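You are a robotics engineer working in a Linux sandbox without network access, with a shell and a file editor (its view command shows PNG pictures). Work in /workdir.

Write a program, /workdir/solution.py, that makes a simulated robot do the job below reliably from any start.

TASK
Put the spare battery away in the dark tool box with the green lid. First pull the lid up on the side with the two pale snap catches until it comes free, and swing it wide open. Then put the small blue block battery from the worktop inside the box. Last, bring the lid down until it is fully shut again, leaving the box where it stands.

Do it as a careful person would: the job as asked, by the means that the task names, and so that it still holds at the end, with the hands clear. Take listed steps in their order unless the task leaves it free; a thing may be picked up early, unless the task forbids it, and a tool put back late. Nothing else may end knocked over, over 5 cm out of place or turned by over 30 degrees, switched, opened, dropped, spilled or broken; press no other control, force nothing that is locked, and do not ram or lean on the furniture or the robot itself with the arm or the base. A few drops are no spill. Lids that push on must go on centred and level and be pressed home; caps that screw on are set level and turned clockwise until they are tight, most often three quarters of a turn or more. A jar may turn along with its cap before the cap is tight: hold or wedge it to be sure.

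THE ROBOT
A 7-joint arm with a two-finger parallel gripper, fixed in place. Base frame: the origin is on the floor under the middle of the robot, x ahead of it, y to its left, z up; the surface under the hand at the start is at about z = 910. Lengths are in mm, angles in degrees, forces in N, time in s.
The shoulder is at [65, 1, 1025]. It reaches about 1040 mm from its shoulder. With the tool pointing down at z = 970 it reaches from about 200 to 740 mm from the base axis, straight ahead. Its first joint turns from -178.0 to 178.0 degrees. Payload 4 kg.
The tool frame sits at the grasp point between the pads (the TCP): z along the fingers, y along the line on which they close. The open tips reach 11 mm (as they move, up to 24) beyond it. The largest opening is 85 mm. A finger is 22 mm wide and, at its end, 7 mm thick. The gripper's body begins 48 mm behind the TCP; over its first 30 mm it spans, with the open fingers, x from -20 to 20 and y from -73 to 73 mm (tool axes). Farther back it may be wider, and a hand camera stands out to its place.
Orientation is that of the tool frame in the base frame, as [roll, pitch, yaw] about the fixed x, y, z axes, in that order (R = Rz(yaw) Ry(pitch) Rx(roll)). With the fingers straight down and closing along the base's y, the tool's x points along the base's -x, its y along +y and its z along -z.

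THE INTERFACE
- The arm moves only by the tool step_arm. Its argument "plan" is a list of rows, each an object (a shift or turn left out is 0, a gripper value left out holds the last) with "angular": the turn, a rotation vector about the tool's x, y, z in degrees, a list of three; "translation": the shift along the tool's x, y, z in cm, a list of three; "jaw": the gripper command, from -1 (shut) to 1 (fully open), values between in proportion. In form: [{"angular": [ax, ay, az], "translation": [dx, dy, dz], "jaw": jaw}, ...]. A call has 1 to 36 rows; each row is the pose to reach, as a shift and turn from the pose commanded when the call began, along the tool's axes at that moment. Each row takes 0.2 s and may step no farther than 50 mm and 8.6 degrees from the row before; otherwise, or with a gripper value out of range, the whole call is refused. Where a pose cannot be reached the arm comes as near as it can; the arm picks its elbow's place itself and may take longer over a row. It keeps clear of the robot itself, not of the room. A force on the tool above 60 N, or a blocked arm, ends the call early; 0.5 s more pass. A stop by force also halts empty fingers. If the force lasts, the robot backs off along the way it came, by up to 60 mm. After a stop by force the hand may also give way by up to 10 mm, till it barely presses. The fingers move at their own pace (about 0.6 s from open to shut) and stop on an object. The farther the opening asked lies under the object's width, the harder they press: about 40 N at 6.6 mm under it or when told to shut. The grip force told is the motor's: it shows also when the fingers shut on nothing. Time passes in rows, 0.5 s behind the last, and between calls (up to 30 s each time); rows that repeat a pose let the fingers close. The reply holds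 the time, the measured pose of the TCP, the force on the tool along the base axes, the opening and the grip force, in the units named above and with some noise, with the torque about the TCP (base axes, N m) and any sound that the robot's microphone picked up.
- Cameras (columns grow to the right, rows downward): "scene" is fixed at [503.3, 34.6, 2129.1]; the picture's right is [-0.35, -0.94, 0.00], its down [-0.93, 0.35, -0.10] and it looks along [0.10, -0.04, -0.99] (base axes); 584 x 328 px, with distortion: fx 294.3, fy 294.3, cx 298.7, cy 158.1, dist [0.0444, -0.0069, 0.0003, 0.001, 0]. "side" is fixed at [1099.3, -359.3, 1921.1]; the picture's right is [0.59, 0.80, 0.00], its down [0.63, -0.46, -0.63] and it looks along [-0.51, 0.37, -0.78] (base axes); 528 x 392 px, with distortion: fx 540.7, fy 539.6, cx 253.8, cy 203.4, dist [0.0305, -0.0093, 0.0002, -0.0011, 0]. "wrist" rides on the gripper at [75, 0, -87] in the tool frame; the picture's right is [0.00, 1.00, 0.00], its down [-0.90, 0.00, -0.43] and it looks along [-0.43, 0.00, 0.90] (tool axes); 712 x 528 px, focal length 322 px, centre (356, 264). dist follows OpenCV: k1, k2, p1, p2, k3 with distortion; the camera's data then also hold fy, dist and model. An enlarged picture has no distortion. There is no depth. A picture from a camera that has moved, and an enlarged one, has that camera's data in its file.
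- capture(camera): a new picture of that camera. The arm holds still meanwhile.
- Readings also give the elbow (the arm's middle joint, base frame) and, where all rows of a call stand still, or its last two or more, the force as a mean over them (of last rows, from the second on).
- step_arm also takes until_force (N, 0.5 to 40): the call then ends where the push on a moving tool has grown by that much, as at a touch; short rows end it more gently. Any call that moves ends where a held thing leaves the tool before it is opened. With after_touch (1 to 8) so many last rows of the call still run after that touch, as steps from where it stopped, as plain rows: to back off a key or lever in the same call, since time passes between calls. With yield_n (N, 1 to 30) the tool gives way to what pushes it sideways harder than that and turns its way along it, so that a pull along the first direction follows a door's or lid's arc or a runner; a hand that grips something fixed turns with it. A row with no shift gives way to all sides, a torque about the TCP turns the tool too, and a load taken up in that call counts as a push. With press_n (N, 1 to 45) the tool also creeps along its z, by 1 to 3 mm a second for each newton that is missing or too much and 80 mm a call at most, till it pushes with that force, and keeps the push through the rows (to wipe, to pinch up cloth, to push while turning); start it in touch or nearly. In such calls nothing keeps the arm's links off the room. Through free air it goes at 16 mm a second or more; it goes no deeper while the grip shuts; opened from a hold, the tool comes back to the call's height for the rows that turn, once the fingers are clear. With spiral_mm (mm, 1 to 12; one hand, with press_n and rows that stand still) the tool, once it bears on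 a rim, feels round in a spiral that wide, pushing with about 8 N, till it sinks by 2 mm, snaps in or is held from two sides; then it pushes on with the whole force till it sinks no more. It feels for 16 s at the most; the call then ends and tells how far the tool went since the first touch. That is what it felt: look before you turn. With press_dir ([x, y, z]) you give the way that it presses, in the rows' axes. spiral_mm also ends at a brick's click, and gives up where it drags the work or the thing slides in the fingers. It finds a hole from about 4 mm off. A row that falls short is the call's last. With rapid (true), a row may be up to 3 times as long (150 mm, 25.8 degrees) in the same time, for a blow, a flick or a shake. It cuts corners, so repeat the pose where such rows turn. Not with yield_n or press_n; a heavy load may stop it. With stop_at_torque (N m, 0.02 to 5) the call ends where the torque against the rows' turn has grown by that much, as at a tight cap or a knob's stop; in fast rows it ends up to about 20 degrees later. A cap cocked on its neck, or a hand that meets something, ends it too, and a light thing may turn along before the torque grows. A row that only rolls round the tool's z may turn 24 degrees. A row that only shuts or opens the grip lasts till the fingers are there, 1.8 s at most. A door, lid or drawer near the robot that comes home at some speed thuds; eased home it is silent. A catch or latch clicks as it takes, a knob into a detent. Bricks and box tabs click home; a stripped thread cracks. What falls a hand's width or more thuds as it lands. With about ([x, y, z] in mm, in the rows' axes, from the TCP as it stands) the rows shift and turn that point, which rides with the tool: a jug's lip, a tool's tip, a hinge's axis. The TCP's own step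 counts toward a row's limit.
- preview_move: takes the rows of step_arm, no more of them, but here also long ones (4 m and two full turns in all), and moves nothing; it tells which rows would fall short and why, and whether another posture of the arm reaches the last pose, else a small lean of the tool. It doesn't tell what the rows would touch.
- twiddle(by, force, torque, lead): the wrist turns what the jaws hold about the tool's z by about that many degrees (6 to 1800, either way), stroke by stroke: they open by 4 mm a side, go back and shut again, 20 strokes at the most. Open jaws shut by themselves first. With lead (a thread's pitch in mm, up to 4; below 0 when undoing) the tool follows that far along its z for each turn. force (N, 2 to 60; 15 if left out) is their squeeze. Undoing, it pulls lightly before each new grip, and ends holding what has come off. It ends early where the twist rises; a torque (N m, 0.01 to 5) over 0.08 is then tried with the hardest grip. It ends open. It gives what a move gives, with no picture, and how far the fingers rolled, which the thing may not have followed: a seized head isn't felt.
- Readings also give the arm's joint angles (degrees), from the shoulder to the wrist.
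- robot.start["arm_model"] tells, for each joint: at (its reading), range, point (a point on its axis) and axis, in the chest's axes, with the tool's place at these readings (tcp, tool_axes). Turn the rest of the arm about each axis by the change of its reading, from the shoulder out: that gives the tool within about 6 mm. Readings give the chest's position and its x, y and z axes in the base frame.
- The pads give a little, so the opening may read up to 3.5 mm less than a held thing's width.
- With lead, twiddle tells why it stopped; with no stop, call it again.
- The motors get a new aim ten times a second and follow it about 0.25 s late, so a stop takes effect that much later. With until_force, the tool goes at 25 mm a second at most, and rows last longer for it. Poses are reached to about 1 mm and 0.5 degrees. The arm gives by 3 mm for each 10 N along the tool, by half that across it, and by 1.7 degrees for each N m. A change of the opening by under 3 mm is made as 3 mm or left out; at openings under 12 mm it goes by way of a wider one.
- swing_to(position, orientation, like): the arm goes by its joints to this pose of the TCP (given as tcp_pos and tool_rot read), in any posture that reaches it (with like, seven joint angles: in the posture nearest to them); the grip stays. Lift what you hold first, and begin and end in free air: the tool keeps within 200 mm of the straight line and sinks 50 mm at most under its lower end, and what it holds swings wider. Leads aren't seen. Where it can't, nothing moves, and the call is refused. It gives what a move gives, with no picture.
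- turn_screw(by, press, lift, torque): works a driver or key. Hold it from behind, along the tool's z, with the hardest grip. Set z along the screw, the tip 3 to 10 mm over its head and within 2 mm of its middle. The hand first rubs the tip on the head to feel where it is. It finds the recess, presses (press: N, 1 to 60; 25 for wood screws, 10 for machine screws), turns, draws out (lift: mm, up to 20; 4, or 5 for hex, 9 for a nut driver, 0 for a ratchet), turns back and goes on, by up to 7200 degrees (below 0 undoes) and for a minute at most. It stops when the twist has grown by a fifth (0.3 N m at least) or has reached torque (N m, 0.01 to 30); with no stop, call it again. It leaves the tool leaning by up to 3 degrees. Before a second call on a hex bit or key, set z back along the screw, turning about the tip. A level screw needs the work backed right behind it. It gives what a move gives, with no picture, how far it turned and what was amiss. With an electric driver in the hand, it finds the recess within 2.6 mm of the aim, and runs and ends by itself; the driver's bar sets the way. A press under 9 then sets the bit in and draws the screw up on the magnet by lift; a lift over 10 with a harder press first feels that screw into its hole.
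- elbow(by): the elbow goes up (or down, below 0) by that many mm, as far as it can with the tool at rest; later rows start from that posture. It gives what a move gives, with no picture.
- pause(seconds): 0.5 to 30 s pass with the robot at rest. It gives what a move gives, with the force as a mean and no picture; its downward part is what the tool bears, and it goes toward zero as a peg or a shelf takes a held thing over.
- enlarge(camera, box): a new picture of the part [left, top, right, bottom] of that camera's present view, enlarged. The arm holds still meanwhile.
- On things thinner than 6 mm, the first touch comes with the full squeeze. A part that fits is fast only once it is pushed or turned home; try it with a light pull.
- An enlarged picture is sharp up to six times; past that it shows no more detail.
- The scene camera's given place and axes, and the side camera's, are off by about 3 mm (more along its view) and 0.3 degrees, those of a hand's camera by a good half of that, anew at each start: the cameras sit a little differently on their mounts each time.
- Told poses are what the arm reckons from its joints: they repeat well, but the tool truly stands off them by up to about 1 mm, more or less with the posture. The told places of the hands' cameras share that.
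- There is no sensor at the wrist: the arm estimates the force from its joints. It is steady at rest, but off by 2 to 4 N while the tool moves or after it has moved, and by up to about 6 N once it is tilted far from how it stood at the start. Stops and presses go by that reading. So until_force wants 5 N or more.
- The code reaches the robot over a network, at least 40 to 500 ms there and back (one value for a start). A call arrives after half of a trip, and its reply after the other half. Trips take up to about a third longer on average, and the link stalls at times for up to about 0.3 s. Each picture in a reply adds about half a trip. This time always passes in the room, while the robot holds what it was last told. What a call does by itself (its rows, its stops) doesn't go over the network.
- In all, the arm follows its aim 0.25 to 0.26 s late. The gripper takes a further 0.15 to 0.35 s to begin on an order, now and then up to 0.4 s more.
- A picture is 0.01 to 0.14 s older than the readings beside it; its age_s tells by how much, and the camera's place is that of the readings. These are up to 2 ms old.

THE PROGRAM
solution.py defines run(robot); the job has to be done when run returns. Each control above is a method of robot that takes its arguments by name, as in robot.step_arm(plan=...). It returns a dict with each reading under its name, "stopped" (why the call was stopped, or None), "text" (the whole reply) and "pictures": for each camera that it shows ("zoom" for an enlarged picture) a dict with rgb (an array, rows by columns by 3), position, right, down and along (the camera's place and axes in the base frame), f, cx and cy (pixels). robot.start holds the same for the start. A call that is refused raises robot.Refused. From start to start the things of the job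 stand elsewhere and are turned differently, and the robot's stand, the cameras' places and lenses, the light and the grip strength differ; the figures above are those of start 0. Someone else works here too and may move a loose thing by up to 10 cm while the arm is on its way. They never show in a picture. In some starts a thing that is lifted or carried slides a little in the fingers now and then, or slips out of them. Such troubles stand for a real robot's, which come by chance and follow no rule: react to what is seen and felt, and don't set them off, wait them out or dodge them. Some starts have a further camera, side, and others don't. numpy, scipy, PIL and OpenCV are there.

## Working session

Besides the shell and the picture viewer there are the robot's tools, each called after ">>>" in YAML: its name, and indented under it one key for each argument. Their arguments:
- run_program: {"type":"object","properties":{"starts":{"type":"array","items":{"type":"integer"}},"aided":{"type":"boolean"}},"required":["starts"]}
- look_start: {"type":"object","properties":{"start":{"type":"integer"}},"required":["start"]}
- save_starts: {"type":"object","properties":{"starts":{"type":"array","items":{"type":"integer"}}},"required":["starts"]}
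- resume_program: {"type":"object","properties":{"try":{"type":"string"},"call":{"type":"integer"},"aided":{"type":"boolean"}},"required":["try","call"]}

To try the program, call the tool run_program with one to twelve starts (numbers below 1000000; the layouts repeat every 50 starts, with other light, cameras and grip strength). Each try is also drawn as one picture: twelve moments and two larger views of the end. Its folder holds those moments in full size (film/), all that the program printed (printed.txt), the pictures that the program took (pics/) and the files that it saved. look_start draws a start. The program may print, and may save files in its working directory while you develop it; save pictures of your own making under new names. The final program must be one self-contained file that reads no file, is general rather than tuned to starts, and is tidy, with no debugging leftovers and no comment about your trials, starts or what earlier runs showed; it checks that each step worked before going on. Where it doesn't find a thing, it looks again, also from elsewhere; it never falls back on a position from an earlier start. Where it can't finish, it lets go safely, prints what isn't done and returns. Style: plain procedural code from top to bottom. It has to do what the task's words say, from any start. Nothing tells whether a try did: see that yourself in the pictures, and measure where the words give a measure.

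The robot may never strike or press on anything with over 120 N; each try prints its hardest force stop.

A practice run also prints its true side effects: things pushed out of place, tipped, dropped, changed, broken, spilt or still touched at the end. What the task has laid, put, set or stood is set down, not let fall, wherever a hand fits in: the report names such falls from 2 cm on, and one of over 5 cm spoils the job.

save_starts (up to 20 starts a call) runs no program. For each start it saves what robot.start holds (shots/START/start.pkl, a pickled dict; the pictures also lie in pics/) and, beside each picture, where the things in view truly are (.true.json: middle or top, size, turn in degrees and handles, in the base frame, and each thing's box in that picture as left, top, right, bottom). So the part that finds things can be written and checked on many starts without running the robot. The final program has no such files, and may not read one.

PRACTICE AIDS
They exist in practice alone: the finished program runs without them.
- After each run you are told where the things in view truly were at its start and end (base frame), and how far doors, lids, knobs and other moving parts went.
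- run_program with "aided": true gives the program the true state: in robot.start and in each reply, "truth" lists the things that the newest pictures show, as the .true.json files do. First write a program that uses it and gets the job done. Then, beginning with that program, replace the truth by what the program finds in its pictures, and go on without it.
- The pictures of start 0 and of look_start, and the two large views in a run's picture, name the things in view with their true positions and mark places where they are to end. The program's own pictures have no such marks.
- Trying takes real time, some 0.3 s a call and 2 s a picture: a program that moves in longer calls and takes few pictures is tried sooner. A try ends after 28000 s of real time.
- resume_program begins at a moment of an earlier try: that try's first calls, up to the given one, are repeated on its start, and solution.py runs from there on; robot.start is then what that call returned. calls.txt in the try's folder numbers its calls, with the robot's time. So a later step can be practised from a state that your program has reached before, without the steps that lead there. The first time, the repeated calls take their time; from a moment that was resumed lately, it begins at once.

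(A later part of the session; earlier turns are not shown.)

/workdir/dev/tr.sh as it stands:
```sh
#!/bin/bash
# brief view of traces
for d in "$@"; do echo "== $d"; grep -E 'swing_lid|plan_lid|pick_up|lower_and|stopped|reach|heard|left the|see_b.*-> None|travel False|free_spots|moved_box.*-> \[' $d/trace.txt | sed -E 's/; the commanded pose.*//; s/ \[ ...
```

>>> run_program:
  starts: [3,19,20,21,23,24,27,28,29]
  aided: true

```text
start 3: the program ran to its end; ended at 229 s after 142 calls; force stops 0; side effects: none; picture: runs/025_start3/film.png
truly, at the start (base frame, mm): tool box lid middle [586.0, -69.0, 1077.0], turned to -0.0 degrees (shut 0.0, open 105.0); new battery middle [547.0, 258.0, 918.0], turned 148.0 degrees; tool box middle [585.0, -70.0, 971.0], turned 135.0 degrees
truly, at the end (base frame, mm): tool box lid middle [587.0, -68.0, 1077.0], turned to -0.0 degrees (shut 0.0, open 105.0); new battery middle [540.0, 4.0, 922.0], turned 90.0 degrees; tool box middle [586.0, -68.0, 971.0], turned 135.0 degrees
truly, parts that move: tool box lid turns from 0 (shut) to 105 (open) degrees: -0 at the start, -0 to 105 on the way, -0 at the end; cutlery drawer slides from 0 (shut) to 430 (open) mm: 0 at the start, 0 to 0 on the way, 0 at the end; plate drawer slides from 0 (shut) to 430 (open) mm: 0 at the start, 0 to 0 on the way, 0 at the end
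Done: the battery is in the tool box and the lid is shut.

start 19: the program ran to its end; ended at 293 s after 167 calls; force stops 0; side effects: none; picture: runs/025_start19/film.png
truly, at the start (base frame, mm): tool box lid middle [642.0, 22.0, 1077.0], turned to -0.0 degrees (shut 0.0, open 105.0); new battery middle [445.0, 217.0, 918.0], turned -93.0 degrees; tool box middle [642.0, 23.0, 971.0], turned -1.0 degrees; roasting trivet middle [695.0, 250.0, 922.0], turned -90.0 degrees
truly, at the end (base frame, mm): tool box lid middle [643.0, 23.0, 1077.0], turned to -0.0 degrees (shut 0.0, open 105.0); new battery middle [690.0, 27.0, 922.0], turned -1.0 degrees; tool box middle [643.0, 24.0, 971.0], turned -1.0 degrees
truly, parts that move: tool box lid turns from 0 (shut) to 105 (open) degrees: -0 at the start, -0 to 105 on the way, -0 at the end; cutlery drawer slides from 0 (shut) to 430 (open) mm: 0 at the start, 0 to 0 on the way, 0 at the end; utensil drawer slides from 0 (shut) to 430 (open) mm: 0 at the start, 0 to 0 on the way, 0 at the end; microwave stop button slides from 0 (shut) to 2 (open) mm: -0 at the start, -0 to -0 on the way, -0 at the end; microwave time dial turns from 0 (shut) to 300 (open) degrees: 0 at the start, 0 to 0 on the way, 0 at the end; microwave start button slides from 0 (shut) to 2 (open) mm: -0 at the start, -0 to -0 on the way, -0 at the end; microwave door turns from 0 (shut) to 95 (open) degrees: 0 at the start, 0 to 0 on the way, 0 at the end; plate drawer slides from 0 (shut) to 430 (open) mm: 0 at the start, 0 to 0 on the way, 0 at the end
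Done: the battery is in the tool box and the lid is shut.

start 20: the program ran to its end; ended at 326 s after 172 calls; force stops 0; side effects: none; picture: runs/025_start20/film.png
truly, at the start (base frame, mm): tool box lid middle [683.0, -123.0, 1077.0], turned to -0.0 degrees (shut 0.0, open 105.0); new battery middle [408.0, 166.0, 918.0], turned -18.0 degrees; tool box middle [682.0, -122.0, 971.0], turned 31.0 degrees
truly, at the end (base frame, mm): tool box lid middle [686.0, -106.0, 1077.0], turned to -0.0 degrees (shut 0.0, open 105.0); new battery middle [644.0, -125.0, 922.0], turned -151.0 degrees; tool box middle [686.0, -105.0, 971.0], turned 29.0 degrees
truly, parts that move: tool box lid turns from 0 (shut) to 105 (open) degrees: -0 at the start, -0 to 105 on the way, -0 at the end; front side wall socket switch turns from 0 (shut) to 16 (open) degrees: 16 at the start, 16 to 16 on the way, 16 at the end; back side wall socket switch turns from 0 (shut) to 16 (open) degrees: 16 at the start, 16 to 16 on the way, 16 at the end; microwave door turns from 0 (shut) to 95 (open) degrees: 0 at the start, 0 to 0 on the way, 0 at the end; cutlery drawer slides from 0 (shut) to 430 (open) mm: 0 at the start, 0 to 0 on the way, 0 at the end
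Done: the battery is in the tool box and the lid is shut.

start 21: the program ran to its end; ended at 245 s after 152 calls; force stops 0; side effects: none; picture: runs/025_start21/film.png
truly, at the start (base frame, mm): tool box lid middle [788.0, -60.0, 1077.0], turned to -0.0 degrees (shut 0.0, open 105.0); new battery middle [396.0, 264.0, 918.0], turned 176.0 degrees; tool box middle [788.0, -61.0, 971.0], turned 165.0 degrees
truly, at the end (base frame, mm): tool box lid middle [788.0, -58.0, 1077.0], turned to -0.0 degrees (shut 0.0, open 105.0); new battery middle [791.0, -56.0, 922.0], turned -14.0 degrees; tool box middle [787.0, -59.0, 971.0], turned 166.0 degrees
truly, parts that move: tool box lid turns from 0 (shut) to 105 (open) degrees: -0 at the start, -0 to 105 on the way, -0 at the end; microwave door turns from 0 (shut) to 95 (open) degrees: 0 at the start, 0 to 0 on the way, 0 at the end; microwave stop button slides from 0 (shut) to 2 (open) mm: -0 at the start, -0 to -0 on the way, -0 at the end; microwave time dial turns from 0 (shut) to 300 (open) degrees: 0 at the start, 0 to 0 on the way, 0 at the end; microwave start button slides from 0 (shut) to 2 (open) mm: -0 at the start, -0 to -0 on the way, -0 at the end; front side wall socket switch turns from 0 (shut) to 16 (open) degrees: 16 at the start, 16 to 16 on the way, 16 at the end; back side wall socket switch turns from 0 (shut) to 16 (open) degrees: 16 at the start, 16 to 16 on the way, 16 at the end
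Done: the battery is in the tool box and the lid is shut.

start 23: the program ran to its end; ended at 221 s after 135 calls; force stops 0; side effects: none; picture: runs/025_start23/film.png
truly, at the start (base frame, mm): tool box lid middle [811.0, -93.0, 1077.0], turned to -0.0 degrees (shut 0.0, open 105.0); new battery middle [465.0, 436.0, 918.0], turned 179.0 degrees; tool box middle [811.0, -94.0, 971.0], turned -175.0 degrees
truly, at the end (base frame, mm): tool box lid middle [811.0, -94.0, 1077.0], turned to -0.0 degrees (shut 0.0, open 105.0); new battery middle [815.0, -92.0, 922.0], turned -175.0 degrees; tool box middle [811.0, -95.0, 971.0], turned -175.0 degrees
truly, parts that move: tool box lid turns from 0 (shut) to 105 (open) degrees: -0 at the start, -0 to 105 on the way, -0 at the end; cutlery drawer slides from 0 (shut) to 430 (open) mm: 0 at the start, 0 to 0 on the way, 0 at the end; microwave door turns from 0 (shut) to 95 (open) degrees: 0 at the start, 0 to 0 on the way, 0 at the end; microwave time dial turns from 0 (shut) to 300 (open) degrees: 0 at the start, 0 to 0 on the way, 0 at the end; hob front right knob turns from 0 (shut) to 160 (open) degrees: 0 at the start, 0 to 0 on the way, 0 at the end; plate drawer slides from 0 (shut) to 430 (open) mm: 0 at the start, 0 to 0 on the way, 0 at the end; tea towel drawer slides from 0 (shut) to 430 (open) mm: 0 at the start, 0 to 0 on the way, 0 at the end
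Done: the battery is in the tool box and the lid is shut.

start 24: the program ran to its end; ended at 311 s after 184 calls; force stops 0; side effects: none; picture: runs/025_start24/film.png
truly, at the start (base frame, mm): tool box lid middle [604.0, -222.0, 1077.0], turned to -0.0 degrees (shut 0.0, open 105.0); new battery middle [643.0, -18.0, 918.0], turned 95.0 degrees; tool box middle [604.0, -221.0, 971.0], turned -15.0 degrees; roasting trivet middle [745.0, 150.0, 922.0], turned -90.0 degrees; wire trivet middle [720.0, 400.0, 921.0], turned -90.0 degrees
truly, at the end (base frame, mm): tool box lid middle [604.0, -221.0, 1077.0], turned to -0.0 degrees (shut 0.0, open 105.0); new battery middle [647.0, -229.0, 922.0], turned 165.0 degrees; tool box middle [604.0, -220.0, 971.0], turned -15.0 degrees
truly, parts that move: tool box lid turns from 0 (shut) to 105 (open) degrees: -0 at the start, -0 to 105 on the way, -0 at the end; front side wall socket switch turns from 0 (shut) to 16 (open) degrees: 16 at the start, 16 to 16 on the way, 16 at the end; cutlery drawer slides from 0 (shut) to 430 (open) mm: 0 at the start, 0 to 0 on the way, 0 at the end; microwave door turns from 0 (shut) to 95 (open) degrees: 0 at the start, 0 to 0 on the way, 0 at the end; pepper mill head turns from 0 (shut) to 360 (open) degrees: -0 at the start, -0 to -0 on the way, -0 at the end; microwave time dial turns from 0 (shut) to 300 (open) degrees: 0 at the start, 0 to 0 on the way, 0 at the end; microwave start button slides from 0 (shut) to 2 (open) mm: -0 at the start, -0 to -0 on the way, -0 at the end
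Done: the battery is in the tool box and the lid is shut.

start 27: the program ran to its end; ended at 178 s after 121 calls; force stops 0; side effects: none; picture: runs/025_start27/film.png
truly, at the start (base frame, mm): tool box lid middle [772.0, -106.0, 1077.0], turned to -0.0 degrees (shut 0.0, open 105.0); new battery middle [549.0, 42.0, 918.0], turned 163.0 degrees; tool box middle [772.0, -107.0, 971.0], turned 180.0 degrees
truly, at the end (base frame, mm): tool box lid middle [773.0, -107.0, 1077.0], turned to -0.0 degrees (shut 0.0, open 105.0); new battery middle [694.0, -104.0, 922.0], turned 179.0 degrees; tool box middle [773.0, -108.0, 971.0], turned 179.0 degrees
truly, parts that move: tool box lid turns from 0 (shut) to 105 (open) degrees: -0 at the start, -0 to 105 on the way, -0 at the end; cutlery drawer slides from 0 (shut) to 430 (open) mm: 0 at the start, 0 to 0 on the way, 0 at the end; utensil drawer slides from 0 (shut) to 430 (open) mm: 0 at the start, 0 to 0 on the way, 0 at the end; microwave door turns from 0 (shut) to 95 (open) degrees: 0 at the start, 0 to 0 on the way, 0 at the end; microwave time dial turns from 0 (shut) to 300 (open) degrees: 0 at the start, 0 to 0 on the way, 0 at the end; microwave stop button slides from 0 (shut) to 2 (open) mm: -0 at the start, -0 to -0 on the way, -0 at the end; front side wall socket switch turns from 0 (shut) to 16 (open) degrees: 16 at the start, 16 to 16 on the way, 16 at the end; microwave start button slides from 0 (shut) to 2 (open) mm: -0 at the start, -0 to -0 on the way, -0 at the end
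Done: the battery is in the tool box and the lid is shut.

start 28: the program ran to its end; ended at 288 s after 163 calls; force stops 0; side effects: none; picture: runs/025_start28/film.png
truly, at the start (base frame, mm): tool box lid middle [557.0, -176.0, 1077.0], turned to -0.0 degrees (shut 0.0, open 105.0); new battery middle [367.0, 254.0, 918.0], turned 175.0 degrees; tool box middle [557.0, -175.0, 971.0], turned 10.0 degrees; roasting trivet middle [695.0, 200.0, 922.0], turned -90.0 degrees; kitchen roll middle [680.0, -460.0, 1042.0], turned -90.0 degrees
truly, at the end (base frame, mm): tool box lid middle [559.0, -179.0, 1077.0], turned to -0.0 degrees (shut 0.0, open 105.0); new battery middle [484.0, -210.0, 922.0], turned -125.0 degrees; tool box middle [559.0, -178.0, 971.0], turned 10.0 degrees
truly, parts that move: tool box lid turns from 0 (shut) to 105 (open) degrees: -0 at the start, -0 to 105 on the way, -0 at the end; cutlery drawer slides from 0 (shut) to 430 (open) mm: 0 at the start, 0 to 0 on the way, 0 at the end; microwave start button slides from 0 (shut) to 2 (open) mm: -0 at the start, -0 to -0 on the way, -0 at the end; microwave door turns from 0 (shut) to 95 (open) degrees: 0 at the start, 0 to 0 on the way, 0 at the end; microwave time dial turns from 0 (shut) to 300 (open) degrees: 0 at the start, 0 to 0 on the way, 0 at the end; microwave stop button slides from 0 (shut) to 2 (open) mm: -0 at the start, -0 to -0 on the way, -0 at the end
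Done: the battery is in the tool box and the lid is shut.

start 29: the program ran to its end; ended at 233 s after 142 calls; force stops 0; side effects: none; picture: runs/025_start29/film.png
truly, at the start (base frame, mm): tool box lid middle [599.0, -174.0, 1077.0], turned to -0.0 degrees (shut 0.0, open 105.0); new battery middle [475.0, 215.0, 918.0], turned 151.0 degrees; tool box middle [599.0, -173.0, 971.0], turned 23.0 degrees; roasting trivet middle [745.0, 200.0, 922.0], turned -90.0 degrees
truly, at the end (base frame, mm): tool box lid middle [604.0, -171.0, 1077.0], turned to -0.0 degrees (shut 0.0, open 105.0); new battery middle [602.0, -171.0, 922.0], turned 23.0 degrees; tool box middle [603.0, -170.0, 971.0], turned 23.0 degrees
truly, parts that move: tool box lid turns from 0 (shut) to 105 (open) degrees: -0 at the start, -0 to 105 on the way, -0 at the end; microwave door turns from 0 (shut) to 95 (open) degrees: 0 at the start, 0 to 0 on the way, 0 at the end; microwave time dial turns from 0 (shut) to 300 (open) degrees: 0 at the start, 0 to 0 on the way, 0 at the end; cutlery drawer slides from 0 (shut) to 430 (open) mm: 0 at the start, 0 to 0 on the way, 0 at the end
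Done: the battery is in the tool box and the lid is shut.
```

```bash
cd /workdir; dev/tr.sh runs/025_start{19,20,21,24,28,29} | grep -v -E 'lower_and|touch'; grep -A7 -E "moved_box.*None" runs/025_start20/trace.txt | grep -E '\. t' | cut -c1-120
```

```text
== runs/025_start19
 plan (-40, 0, -1, -6) 103) 
 swing_lid -> True box [645.1 27. 178.5 103. ] TRUE lid 105 box [643, 24] -1
pick_up -> True [[482, 215, 962], -94, 0]
 plan (-40, 0, -1, -6) -0.7) 
 . t 268.6 [636.4, -105.3, 1039.9] w 8 F [-0.7, -6, 6] heard: click
 swing_lid -> True box [645.5 26.8 178.8 0. ] TRUE lid -0 box [643, 24] -1
== runs/025_start20
 plan (-72, 35, 1, -35) 103) 
 . t 99.5 [696.5, -238.2, 1098.8] w 0 F [0.1, 2.1, -3.4] stopped in row 3: SLIP
 swing_lid -> False box [ 674.3 -118.4 210.8 12.8] TRUE lid -0 box [681, -114] 31
 plan (-72, 42, 1, -35) 103) 
 . t 163.4 [554.6, 19.2, 1252.6] w 0 F [-2.1, 8.6, -1.8] stopped in row 8: SLIP
 swing_lid -> False box [ 679.9 -109.4 210.8 102.9] TRUE lid 105 box [687, -107] 30
pick_up -> True [[513, 164, 962], -18, 0]
 plan (-76, 35, 1, -35) -0.7) 
 . t 290.7 [704.6, -236.8, 1051.7] w 10.6 F [-3.9, 1.2, 3.9] heard: click
 swing_lid -> True box [ 684.7 -107.4 209.6 0. ] TRUE lid -0 box [686, -105] 29
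== runs/025_start21
 plan (45, 0, 1, -6) 103) 
 swing_lid -> True box [784.7 -58.8 345.5 103. ] TRUE lid 105 box [788, -61] 165
pick_up -> True [[501, 263, 963], 176, 0]
 plan (45, 0, 1, -6) -0.7) 
 . t 225.6 [812.4, 67.1, 1040.5] w 7.9 F [-2.3, -6.2, 0.9] heard: click
 swing_lid -> True box [790.2 -57.9 345.9 0. ] TRUE lid -0 box [787, -59] 166
== runs/025_start24
 plan (-40, 0, 1, -6) 103) 
 swing_lid -> True box [ 601.9 -216.6 165.3 103. ] TRUE lid 105 box [604, -220] -15
pick_up -> False [[643, -18, 918], 95, 0]
pick_up -> True [[636, 22, 987], 95, 0]
 plan (-40, 0, -1, -6) -0.7) 
 . t 286.6 [567.5, -344.5, 1040] w 8 F [1.1, -3.6, 2.2] heard: click
 swing_lid -> True box [ 607.4 -219.1 165.4 0. ] TRUE lid -0 box [604, -220] -15
== runs/025_start28
 plan (-64, 0, -1, 14) 103) 
 swing_lid -> True box [ 558.4 -174.7 190.3 103. ] TRUE lid 105 box [557, -175] 10
pick_up -> False [[464, 260, 918], 174, 0]
pick_up -> True [[464, 259, 962], 174, 0]
 plan (-64, 0, -1, 14) -0.7) 
 . t 263.5 [585.1, -300.3, 1044.3] w 22.9 F [0.2, -5.2, 1.1] heard: click
 swing_lid -> True box [ 558.7 -177.8 190.7 0. ] TRUE lid -0 box [559, -178] 10
== runs/025_start29
 plan (-72, 42, 1, -35) 103) 
 swing_lid -> True box [ 597.7 -169.7 202.9 103. ] TRUE lid 105 box [600, -171] 23
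pick_up -> True [[505, 197, 962], 151, 0]
 plan (-72, 42, 1, -35) -0.7) 
 . t 208.5 [610.6, -299.1, 1052.3] w 12.9 F [-5.6, 0.6, 1.9] heard: click
 swing_lid -> True box [ 600.4 -170.8 202.8 0. ] TRUE lid -0 box [603, -170] 23
     . t 95.8 [700.0, -247.1, 1051.7] w 10.6 F [-0.4, -0.5, 0.3]  
     . t 97.8 [698.9, -245.6, 1067.1] w 9.9 F [-0.3, -0.4, -4.8]  
     . t 99.5 [696.5, -238.2, 1098.8] w 0.0 F [0.1, 2.1, -3.4] stopped in row 3: the held thing left the tool; the comma
     . t 151.3 [707.7, -237.5, 1052.2] w 15.2 F [-2.8, 2.1, -0.3]  
     . t 153.3 [706.5, -235.8, 1068.7] w 13.9 F [-1.6, -1.5, -5.6]  
     . t 160.5 [565.4, 2.3, 1258.8] w 11.2 F [-5.0, 7.1, 2.5]  
     . t 163.4 [554.6, 19.2, 1252.6] w 0.0 F [-2.1, 8.6, -1.8] stopped in row 8: the held thing left the tool; the comma
     . t 279.2 [558.1, 26.5, 1249.3] w 11.9 F [-1.1, 2.8, -0.5]  
     . t 281.2 [566.5, 12.1, 1254.9] w 11.6 F [-3.8, 6.7, -1.8]  
     . t 288.3 [703.8, -235.4, 1063.2] w 10.9 F [-2.1, 1.3, -4.5]  
     . t 290.7 [704.6, -236.8, 1051.7] w 10.6 F [-3.9, 1.2, 3.9]  heard: click
```

```bash
cd /workdir && wc -l src/*.py && cat src/a_head.py src/b_arm.py
```

```text
  104 src/a_head.py
  159 src/b_arm.py
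  193 src/c_motion.py
  264 src/d_seeing.py
   68 src/e_grips.py
   81 src/f_battery.py
  298 src/g_job.py
 1167 total
"""Open the tool box by the lip between its catches, put the battery in, and shut it.

Lengths are in mm and angles in degrees. The box frame has x along the hinge, y toward
the catches and z up from the floor; the lid frame is the box frame turned with the lid.
"""
import itertools
import warnings

import cv2
import numpy as np
from scipy.optimize import least_squares
from scipy.spatial.transform import Rotation

X, Y, Z = np.eye(3)

WORKTOP = 910.0
TRIVET_TOP = WORKTOP + 24
CLUTTER = WORKTOP + 28      # trivets and the like stay below this
HINGE = np.array([0.0, -106.0, WORKTOP + 124])
RIM = WORKTOP + 124          # where lid and body meet
BOX_FLOOR = WORKTOP + 4
LID_TOP = WORKTOP + 176
FACE = 104.0                 # y of the wall that carries the lip
LIP_Z = WORKTOP + 130
LIP_HALF = 35.0
LIP_THICK = 8.0
HANDLE_WIDTH = 22.0
SHUT = -0.7                  # a little past the rim, so that the catches take
AJAR = 4.0                   # the least opening that a picture tells from shut
MIRRORED = 0.42              # the lid's image in glass has less than this share of its green
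BALANCE = 69.0               # the lid stands by itself at about this angle
WIDE = 105.0                 # the hinge's stop
BATTERY = np.array([45.5, 26.0, 17.0])
ROLL_RADIUS = 60.0
ROLL_TOP = WORKTOP + 246
POLE_TOP = WORKTOP + 330
CAMERA = np.array([75.0, 0.0, -87.0])
CAMERA_AXES = np.array([[0.0, 1.0, 0.0], [-0.903, 0.0, -0.43], [-0.43, 0.0, 0.903]])   # right, down, along
WRIST_LENGTH = 309.0
SURVEY = np.array([-6.0, -12.0, 0.0, 58.0, 0.0, 86.0, 0.0])   # joint angles for a view of the whole worktop
JOINT_LEVERS = np.array([11.0, 11.0, 8.0, 8.0, 4.5, 4.5, 2.0])   # mm the hand moves for a degree of each


# ---------------------------------------------------------------- geometry

def unit(v):
    v = np.asarray(v, float)
    return v / np.linalg.norm(v, axis=-1, keepdims=True)


def turn(axis, angle):
    return Rotation.from_rotvec(np.multiply.outer(angle, unit(axis)), degrees=True).as_matrix()


def heading(angle):
    return np.array([np.cos(np.radians(angle)), np.sin(np.radians(angle)), 0.0])


def tool_axes(along, closing):
    """The tool's axes with the fingers along one direction and closing along another."""
    z = unit(along)
    y = unit(closing - z * np.dot(closing, z))
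    return np.stack([np.cross(y, z), y, z], axis=1)


def box_frame(box):
    """Origin and axes of the box frame; box is (x, y, yaw, lid angle)."""
    return np.array([box[0], box[1], 0.0]), turn(Z, box[2])


def lid_frame(box, angle):
    origin, axes = box_frame(box)
    swung = turn(X, angle)
    return origin + axes @ (HINGE - swung @ HINGE), axes @ swung


def in_box(box, place):
    origin, axes = box_frame(box)
    return np.all(np.abs((place - origin) @ axes)[:2] < (195, FACE - 5))


def placed(frame, pose):
    return frame[0] + frame[1] @ pose[0], frame[1] @ pose[1]


def block_gap(points, low, high):
    out = np.maximum(np.asarray(low) - points, points - np.asarray(high))
    return np.linalg.norm(out.clip(0), axis=-1) + out.max(-1).clip(max=0)


def upright_gap(beside, above):
    return np.hypot(beside.clip(0), above.clip(0)) + np.maximum(beside, above).clip(max=0)


def post_gap(points, centre, radius, top):
    return upright_gap(np.linalg.norm(points[..., :2] - centre, axis=-1) - radius, points[..., 2] - top)


def block_edges(xs, ys, zs, step=16):
    lines = [np.linspace(a, b, int(np.ceil(abs(b - a) / step)) + 1) for a, b in (xs, ys, zs)]
    points = np.array(list(itertools.product(*lines)))
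    return points[((points == points.min(0)) | (points == points.max(0))).sum(1) >= 2]


# ---------------------------------------------------------------- the arm and what is in its way

def read_arm(start):
    model = start["arm_model"]
    axes, origin = np.array(start["chest axes"]).T, np.array(start["chest position"])
    return {"at": np.array(model["at"]), "range": np.array(model["range"]),
            "points": np.array(model["point"]) @ axes.T + origin,
            "axes": unit(np.array(model["axis"]) @ axes.T),
            "tcp": axes @ model["tcp"] + origin, "tool": axes @ np.array(model["tool_axes"]).T}


def forward(arm, joints):
    """TCP, tool axes, joint places and joint axes for each row of joint angles."""
    rot, shift = np.tile(np.eye(3), (len(joints), 1, 1)), np.zeros((len(joints), 3))
    places, axes = [], []
    for i in range(7):
        places.append(rot @ arm["points"][i] + shift)
        axes.append(rot @ arm["axes"][i])
        rot = rot @ turn(arm["axes"][i], joints[:, i] - arm["at"][i])
        shift = places[-1] - rot @ arm["points"][i]
    return rot @ arm["tcp"] + shift, rot @ arm["tool"], np.stack(places, 1), np.stack(axes, 1)


def inverse(arm, pose, joints, rounds):
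    """Moves each row of joint angles the shortest way to the pose, as the arm itself does."""
    for _ in range(rounds):
        tcp, tool, places, axes = forward(arm, joints)
        twist = Rotation.from_matrix(pose[1] @ tool.transpose(0, 2, 1)).as_rotvec()
        error = np.concatenate([pose[0] - tcp, 200 * twist], axis=1)
        miss = np.linalg.norm(error, axis=1)
        if miss.max() < 0.5:
            break
        jacobian = np.concatenate([np.cross(axes, tcp[:, None] - places), 200 * axes], axis=2)
        gram = jacobian.transpose(0, 2, 1) @ jacobian + 100 * np.eye(6)
        step = np.degrees(jacobian @ np.linalg.solve(gram, error[..., None]))[..., 0]
        step *= 20 / np.abs(step).max(1, keepdims=True).clip(20)
        joints = np.clip(joints + step, *arm["range"].T)
    return joints, miss < 1.5


def tip_reach(width):
    """How far the finger tips lie beyond the TCP at this opening."""
    return np.sqrt(57.2 ** 2 - (width / 2 - 6) ** 2) - 33.2


def finger_points(width):
    half, tip = width / 2, tip_reach(width)
    one = np.vstack([block_edges((-11, 11), (half, half + 7), (tip - 37, tip)),
                     block_edges((-7, 7), (half + 7, half + 12), (tip - 37, tip - 4), 40)])
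    return np.vstack([one, one * (1, -1, 1)])


def hand_points(width):
    """The hand behind its fingers: links, palm, both cameras and the block opposite them."""
    half, tip = width / 2, tip_reach(width)
    knuckle = np.array([0, half + 27, tip - 47])
    elbow = np.array([0, 66, -68 - 20 * (width / 85) ** 2])
    link = np.linspace(knuckle, elbow, 5)
    inner = np.linspace([0, half + 8, tip - 48], [0, 19, -78], 4)
    one = np.vstack([link + 13 * X, link - 13 * X, inner + 18 * X, inner - 18 * X])
    return np.vstack([one, one * (1, -1, 1),
                      block_edges((-20, 20), (-42, 42), (-100, -66), 42),
                      block_edges((-54, -31), (-15, 15), (-118, -82), 24),
                      block_edges((65, 97), (-13, 13), (-114, -82)),
                      block_edges((50, 78), (-47, 47), (-164, -137), 28)])


def worktop_margin(job, points):
    """How far points lie within the worktop's edges; the kitchen roll marks its corner by the wall."""
    x, y = points[..., 0] - job["roll"][0], points[..., 1] - job["roll"][1]
    return np.minimum.reduce([x + 350, 315 - x, y + 125])


def room_gap(job, points):
    """Distance to the worktop, the kitchen roll, and the wall and shelves behind the roll."""
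    roll = job["roll"]
    if roll is None:
        return np.minimum(block_gap(points, (300, -2000, 0), (2000, 2000, POLE_TOP)), points[..., 1] + 520)
    return np.minimum.reduce([
        block_gap(points, (roll[0] - 380, -2000, 0), (2000, 2000, CLUTTER)),
        post_gap(points, roll, ROLL_RADIUS + 5, ROLL_TOP + 5), post_gap(points, roll, 18, POLE_TOP + 5),
        points[..., 1] - (roll[1] - 118), roll[0] + 315 - points[..., 0]])


def box_gap(box, angle, points):
    origin, axes = box_frame(box)
    body = (points - origin) @ axes
    origin, axes = lid_frame(box, angle)
    lid = (points - origin) @ axes
    body[..., 0], lid[..., 0] = np.abs(body[..., 0]), np.abs(lid[..., 0])
    outline = block_gap(body[..., :2], (-200, -FACE), (200, FACE))
    walls = upright_gap(np.maximum(outline, -15 - outline), body[..., 2] - RIM)
    return np.minimum.reduce([
        walls, block_gap(body, (98, 100, RIM - 30), (142, FACE + 6, RIM)),
        block_gap(lid, (-200, -FACE, RIM), (200, FACE, RIM + 28)),
        block_gap(lid, (-196, -99, RIM), (196, 99, LID_TOP)),
        block_gap(lid, (-72, -12, RIM), (72, 12, LID_TOP + 28)),
        block_gap(lid, (98, 100, RIM), (142, FACE + 6, RIM + 28))])


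def stand_gap(points):
    """Distance to the robot's own plate, mast and mast head."""
    return np.minimum.reduce([block_gap(points, (-110, -170, 0), (190, 210, 750)),
                              post_gap(points, (-44, 164), 28, 1510),
                              block_gap(points, (-80, 88, 1505), (52, 245, 1605))])


def scene_gap(job, angle, points):
    if job["box"] is None:
        return np.minimum(room_gap(job, points), block_gap(points, (300, -2000, 0), (2000, 2000, POLE_TOP)))
    return np.minimum(room_gap(job, points), box_gap(job["box"], angle, points))


def hand_gap(job, angle, pose, shape):
    """Least distance from the scene of the hand's points and of the round wrist behind them."""
    tcp, tool = np.reshape(pose[0], (-1, 1, 3)), np.reshape(pose[1], (-1, 3, 3))
    wrist = tcp + np.arange(-120, -250, -20)[:, None] * tool[:, None, :, 2]
    return np.minimum(scene_gap(job, angle, tcp + shape @ tool.transpose(0, 2, 1)).min(1),
                      scene_gap(job, angle, wrist).min(1) - 39)


def links_gap(job, angle, joints):
    """Least distance of the arm's links from the scene and from the robot itself."""
    tcp, _, places, _ = forward(job["arm"], joints)
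    upper = np.linspace(places[:, 1], places[:, 3], 7, axis=1)
    fore = np.linspace(places[:, 3], places[:, 5], 8, axis=1)
    hand = np.linspace(places[:, 5], tcp, 6, axis=1)
    links = np.concatenate([upper[:, 2:], fore, hand[:, :2]], axis=1)
    outer = np.concatenate([fore[:, 5:], hand], axis=1)
    own = np.minimum.reduce([np.linalg.norm(hand[:, 2:, None] - upper[:, None], axis=-1).min((1, 2)) - 140,
                             np.minimum(post_gap(outer, (60, 0), 50, 1070), stand_gap(outer)).min(1) - 90,
                             stand_gap(links).min(1) - 58])
    return np.minimum(scene_gap(job, angle, links).min(1) - 58, own + 10)


def posture_for(job, poses, angles, tries=40):
    """The joint angles at the first pose from which the arm follows all poses with most to spare."""
    arm, now = job["arm"], job["joints"]
    spread = np.array([60, 30, 70, 30, 170, 100, 170]) * job["dice"].uniform(-1, 1, (tries, 7))
    joints = np.vstack([now, np.array([0, 30, 0, 85, 0, 0, 0]) + spread])
    joints, reached = inverse(arm, poses[0], joints, 40)
    first = joints = joints[reached]
    spare = np.full(len(joints), 20.0)
    for pose, angle in zip(poses, angles):
        if not len(joints):
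            break
        moved, reached = inverse(arm, pose, joints, 6)
        limits = np.minimum(moved - arm["range"][:, 0], arm["range"][:, 1] - moved)
        limits[:, 3] = np.minimum(limits[:, 3], moved[:, 3] - 12)
        spare = np.minimum.reduce([spare, limits.min(1), 35 - np.abs(moved - joints).max(1),
                                   links_gap(job, angle, moved) / 2])
        keep = reached & (spare > 3)
        first, joints, spare = first[keep], moved[keep], spare[keep]
    if not len(joints):
        return None, 0.0
    best = np.argmax(spare - 0.02 * np.abs(first - now).sum(1) - 0.03 * np.abs(first[:, [0, 2]]).sum(1))
    return first[best], spare[best]
```

```bash
cd /workdir && cat src/c_motion.py src/e_grips.py
```

```text
# ---------------------------------------------------------------- moving

def measured(reply):
    return np.array(reply["tcp_pos"]), Rotation.from_euler("xyz", reply["tool_rot"], degrees=True).as_matrix()


def note(job, reply, aim=None):
    """Keeps the arm's readings; without an aim, the next rows start from the measured pose."""
    job["reply"], job["width"] = reply, reply["width"]
    job["pose"] = aim or measured(reply)
    job["click"] |= "click" in reply["text"]
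    job["joints"] = inverse(job["arm"], measured(reply), np.array([reply["joint angles"]]), 5)[0][0]
    if job["width"] < BATTERY.min() - 6:
        job["load"] = None


def set_opening(job, width):
    note(job, job["robot"].step_arm(plan=[{"jaw": width / 42.5 - 1}] * 3), job["pose"])
    return job["width"]


def move(job, poses, pace=20.0, **stop):
    """Takes the tool through the poses at so many mm a row; tells whether it got to the last."""
    path = [job["pose"]]
    for place, axes in poses:
        last = path[-1]
        twist = Rotation.from_matrix(last[1].T @ axes).as_rotvec(degrees=True)
        rows = int(max(np.linalg.norm(place - last[0]) / pace, np.linalg.norm(twist) / min(pace / 3.5, 8))) + 1
        path += [(last[0] + part * (place - last[0]),
                  last[1] @ Rotation.from_rotvec(part * twist, degrees=True).as_matrix())
                 for part in np.arange(1, rows + 1) / rows]
    for first in range(1, len(path), 36):
        (origin, frame), piece = path[first - 1], path[first:first + 36]
        plan = [{"translation": ((place - origin) @ frame / 10).tolist(),
                 "angular": Rotation.from_matrix(frame.T @ axes).as_rotvec(degrees=True).tolist()}
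                for place, axes in piece]
        reply = job["robot"].step_arm(plan=plan, **stop)
        if reply["stopped"] or "out of reach" in reply["text"]:
            note(job, reply)
            return False
        note(job, reply, piece[-1])
    return True


def moving_shape(job):
    shape = np.vstack([hand_points(job["width"]), finger_points(job["width"])])
    return shape if job["load"] is None else np.vstack([shape, job["load"]])


def posture_gap(job, joints, shape):
    tcp, tool, _, _ = forward(job["arm"], joints)
    angle = 0 if job["box"] is None else job["box"][3]
    return np.minimum(hand_gap(job, angle, (tcp, tool), shape), links_gap(job, angle, joints) + 15), tcp


def joint_line(start, end, step=18):
    return np.linspace(start, end, int(np.abs(end - start) @ JOINT_LEVERS / step) + 2)


def has_room(job, joints, shape, ends):
    """Which postures are clear, the more so the farther from a route's ends, and keep a load over the worktop."""
    gaps, places = posture_gap(job, joints, shape)
    clear = gaps >= (ends[0] - 2 + 0.1 * np.linalg.norm(places[:, None] - ends[1], axis=2)).min(1).clip(max=32)
    if job["load"] is not None:
        clear &= worktop_margin(job, places) >= min(worktop_margin(job, ends[1]).min() - 10, 70)
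    return clear


def grow(job, tree, aim, shape, ends):
    """Extends the nearest branch toward the aim as far as there is room; tells whether it got there."""
    branch = min(tree, key=lambda branch: np.abs(branch[-1] - aim) @ JOINT_LEVERS)
    line = joint_line(branch[-1], aim)
    count = np.argmin(np.append(has_room(job, line[1:], shape, ends), False))
    tree.append(branch + [line[count]])
    return count == len(line) - 1


def tighten(job, route, shape, ends):
    """Nudges the postures of a route one by one to make it shorter, and to keep a load low and far from edges."""
    dice, laden = job["dice"], job["load"] is not None
    for _ in range(500 if laden else 60):
        if len(route) < 3:
            break
        i = dice.integers(1, len(route) - 1)
        before, old, after = route[i - 1:i + 2]
        if not laden and has_room(job, joint_line(before, after), shape, ends).all():
            del route[i]
            continue
        nudged = old + dice.uniform(0, 1, (30, 1)) * ((before + after) / 2 - old) + dice.normal(0, 40, (30, 7)) / JOINT_LEVERS
        nudged = np.vstack([old, nudged.clip(*(job["arm"]["range"] + (4, -4)).T)])
        costs = np.sqrt(sum((((nudged - end) * JOINT_LEVERS) ** 2).sum(1) for end in (before, after)))
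        if laden:
            places = forward(job["arm"], nudged)[0]
            costs += places[:, 2] / 2 + (140 - worktop_margin(job, places)).clip(0)
        better = nudged[np.argsort(costs)][:np.sum(costs < costs[0])]
        for new in better[has_room(job, better, shape, ends)][:1] if len(better) else []:
            if has_room(job, np.vstack([joint_line(before, new), joint_line(new, after)]), shape, ends).all():
                route[i] = new
    return route


def in_stages(route):
    """The route with postures put in, so that each swing is short enough to keep to it."""
    return route[:1] + [joints for start, end in zip(route, route[1:]) for joints in joint_line(start, end, 450)[1:]]


def find_route(job, goal):
    """Joint angles to pass through, found by growing a tree of clear ways from each end."""
    start, shape, dice = job["joints"], moving_shape(job), job["dice"]
    ends = posture_gap(job, np.array([start, goal]), shape)
    trees = [[start]], [[goal]]
    for attempt in range(600):
        one, other = trees if attempt % 2 else trees[::-1]
        if attempt:
            aim = start + np.clip(dice.uniform(-0.5, 1.5), 0, 1) * (goal - start) + dice.normal(0, 12 + attempt / 8, 7)
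            grow(job, one, aim.clip(*(job["arm"]["range"] + (4, -4)).T), shape, ends)
        if grow(job, other, one[-1][-1], shape, ends):
            route = trees[0][-1] + trees[1][-1][::-1][1:]
            return in_stages(tighten(job, in_stages(route), shape, ends) if attempt else route)
    return None


def swing(job, joints):
    """Goes straight to the joint angles, or by rows along the same way where the swing is refused."""
    tcp, tool, _, _ = forward(job["arm"], joint_line(job["joints"], joints))
    with warnings.catch_warnings():
        warnings.simplefilter("ignore")
        angles = Rotation.from_matrix(tool[-1]).as_euler("xyz", degrees=True)
    try:
        reply = job["robot"].swing_to(position=tcp[-1].tolist(), orientation=angles.tolist(), like=joints.tolist())
        arrived = not reply["stopped"]
        note(job, reply, (tcp[-1], tool[-1]) if arrived else None)
    except job["robot"].Refused:
        arrived = move(job, zip(tcp[1:], tool[1:]), 40)
    elbows = forward(job["arm"], np.array([job["joints"], joints]))[2][:, 3]
    return arrived and np.linalg.norm(elbows[0] - elbows[1]) < 50


def travel(job, goal):
    """Goes to the joint angles round everything known; a load that is lost on the way ends it."""
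    laden = job["load"] is not None
    for _ in range(6):
        route = find_route(job, goal)
        if route is None:
            return False
        if all(swing(job, joints) and laden == (job["load"] is not None) for joints in route[1:]):
            return True
        if laden and job["load"] is None:
            return False
    return False


def plan_look(job, points, distance, side):
    """Postures, the best first, from which the hand's camera sees the points from about that far and side."""
    arm, dice, count = job["arm"], job["dice"], 6000
    middle = np.mean(points, axis=0)
    toward = unit(unit(side) + dice.normal(size=(count, 3)) * dice.uniform(0.05, 0.7, (count, 1)))
    nearness = dice.uniform(0.75, 1.3, count)
    eyes = middle + toward * distance * nearness[:, None]
    closing = unit(np.cross(toward, dice.normal(size=(count, 3))))
    tool = np.stack([np.cross(toward, closing), closing, -toward], axis=2) @ turn(Y, 7)
    tcp = eyes - tool @ CAMERA
    right, down, along = np.moveaxis((points - eyes[:, None]) @ tool @ CAMERA_AXES.T, 2, 0)
    framed = ((np.abs(right) < along) & (down > -0.78 * along) & (down < 0.08 * along)).mean(1)
    stretch = np.linalg.norm(tcp - WRIST_LENGTH * tool[:, :, 2] - arm["points"][1], axis=1)
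    score = (4 * framed - 2 * np.linalg.norm(toward - unit(side), axis=1) - np.abs(nearness - 1)
             - 10 * ((stretch > 700) | (stretch < 330) | (toward[:, 2] < 0.3)))
    if len(points) == 1:
        sight = np.linspace(eyes, middle, 25, axis=1)
        score -= (25 - box_gap(job["box"], job["box"][3], sight).min(1)).clip(0) / 8
    chosen = np.argsort(dice.uniform(0, 0.7, count) - score)[:150]
    tcp, tool, score = tcp[chosen], tool[chosen], score[chosen]
    joints, reached = inverse(arm, (tcp, tool), np.tile([job["joints"], SURVEY], (75, 1)), 40)
    limits = np.minimum(joints - arm["range"][:, 0], arm["range"][:, 1] - joints).min(1)
    good = reached & (limits > 5) & (posture_gap(job, joints, moving_shape(job))[0] > 32)
    score -= (np.abs(joints - job["joints"]) + np.abs(joints - SURVEY) / 2) @ JOINT_LEVERS / 3000
    return joints[good][np.argsort(-score[good])]


def look(job, points, distance, side):
    """Takes the hand's camera to where it sees the points, and gives its picture."""
    for lean in (0, 0.5, 1.5):
        postures = plan_look(job, np.reshape(points, (-1, 3)), distance, unit(side) + lean * (Z - X))
        if len(postures) and travel(job, postures[0]):
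            break
    return snapshot(job)


def snapshot(job, camera="wrist"):
    job["robot"].pause(seconds=0.5)
    return job["robot"].capture(camera=camera)["pictures"][camera]


# ---------------------------------------------------------------- ways to hold the lid

def lip_grip(side, slant, dip, flip, shift):
    """A pinch across the lip, the tool slanted along the box; a dipped tool takes the lip's near end."""
    dipped = turn(Y, side * dip)
    axes = dipped @ tool_axes(heading(side * slant - 90), flip * Z)
    over = -1 if dip < 0 else 1
    width = (LIP_THICK + 6 * np.sin(np.radians(abs(dip)))) / np.cos(np.radians(dip))
    edge = np.array([side * shift, FACE, LIP_Z - over * LIP_THICK / 2])
    corner = tip_reach(width) * axes[:, 2] - 11 * np.sign(axes[1, 0]) * axes[:, 0]
    return {"name": (side * slant, dip, flip, shift),
            "pose": (edge + dipped @ (6 * side, 0, over * width / 2) - corner, axes), "out": 17 * Y,
            "width": width, "open": width + 15 / np.cos(np.radians(dip)),
            "cost": (10 + abs(dip) / 10 + abs(slant - 72) / 4 if dip
                     else abs(slant - 40) / 10 + abs(shift + 6) / 10)}


def handle_grip(side, lean, flip):
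    """The carrying handle between the pads, for where no hand fits in beside the lip."""
    axes = turn(Y, -side * lean) @ tool_axes(-Z, flip * Y)
    tips = np.array([0, 0, LID_TOP + 6 + 11 * np.sin(np.radians(lean))])
    return {"name": ("handle", side * lean, flip), "pose": (tips - tip_reach(HANDLE_WIDTH) * axes[:, 2], axes),
            "out": 35 * Z, "width": HANDLE_WIDTH, "open": 50, "cost": 40 + abs(lean - 30) / 10}


def lid_grips():
    both = (1, -1)
    grips = [lip_grip(side, slant, 0, flip, shift) for side, slant, flip, shift in
             itertools.product(both, (15, 25, 33, 40, 45, 50, 55, 60, 64), both, (-6, -26, 14))]
    grips += [lip_grip(side, slant, dip, flip, -LIP_HALF) for side, slant, dip, flip in
              itertools.product(both, (68, 72, 76, 80), (-45, -30, -15, 20, 28, 35, 42, 50), both)]
    grips += [handle_grip(side, lean, flip) for side, lean, flip in itertools.product(both, (0, 20, 40, 55), both)]
    return grips


def grip_pose(box, grip, angle, out=0.0):
    """The tool's pose in this grip, or that share of its way out of it."""
    place, axes = grip["pose"]
    return placed(lid_frame(box, angle), (place + out * grip["out"], axes))


def widest_angle(job):
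    """How far the lid opens before it meets its stop or the kitchen roll."""
    rings = np.array([[*job["roll"], 0] + radius * heading(around) + z * Z for around in range(0, 360, 10)
                      for radius, z in ((ROLL_RADIUS, ROLL_TOP), (ROLL_RADIUS, ROLL_TOP - 25), (12, POLE_TOP))])
    return next((angle for angle in np.arange(BALANCE, WIDE) if box_gap(job["box"], angle, rings).min() < 0), WIDE)


def plan_swing(job, start, end):
    """The best grip that takes the lid from one angle to another, with the posture to begin in."""
    box, best = job["box"], None
    arc = list(np.linspace(start, end, int(abs(end - start) / 8) + 2))
    angles = [start] + arc + [end]
    for grip in sorted(job["grips"], key=lambda grip: grip["cost"]):
        if best and best[0] > 20 - grip["cost"]:
            break
        poses = [grip_pose(box, grip, angle, i in (0, len(angles) - 1)) for i, angle in enumerate(angles)]
        shape = hand_points(grip["open"])
        gap = min(hand_gap(job, angle, pose, shape)[0] for pose, angle in zip(poses, angles))
        if gap < 1:
            continue
        joints, spare = posture_for(job, poses, angles)
        score = min(spare, 12) + min(gap, 8) - grip["cost"]
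        if joints is not None and (not best or score > best[0]):
            best = score, grip, joints
    return best
```

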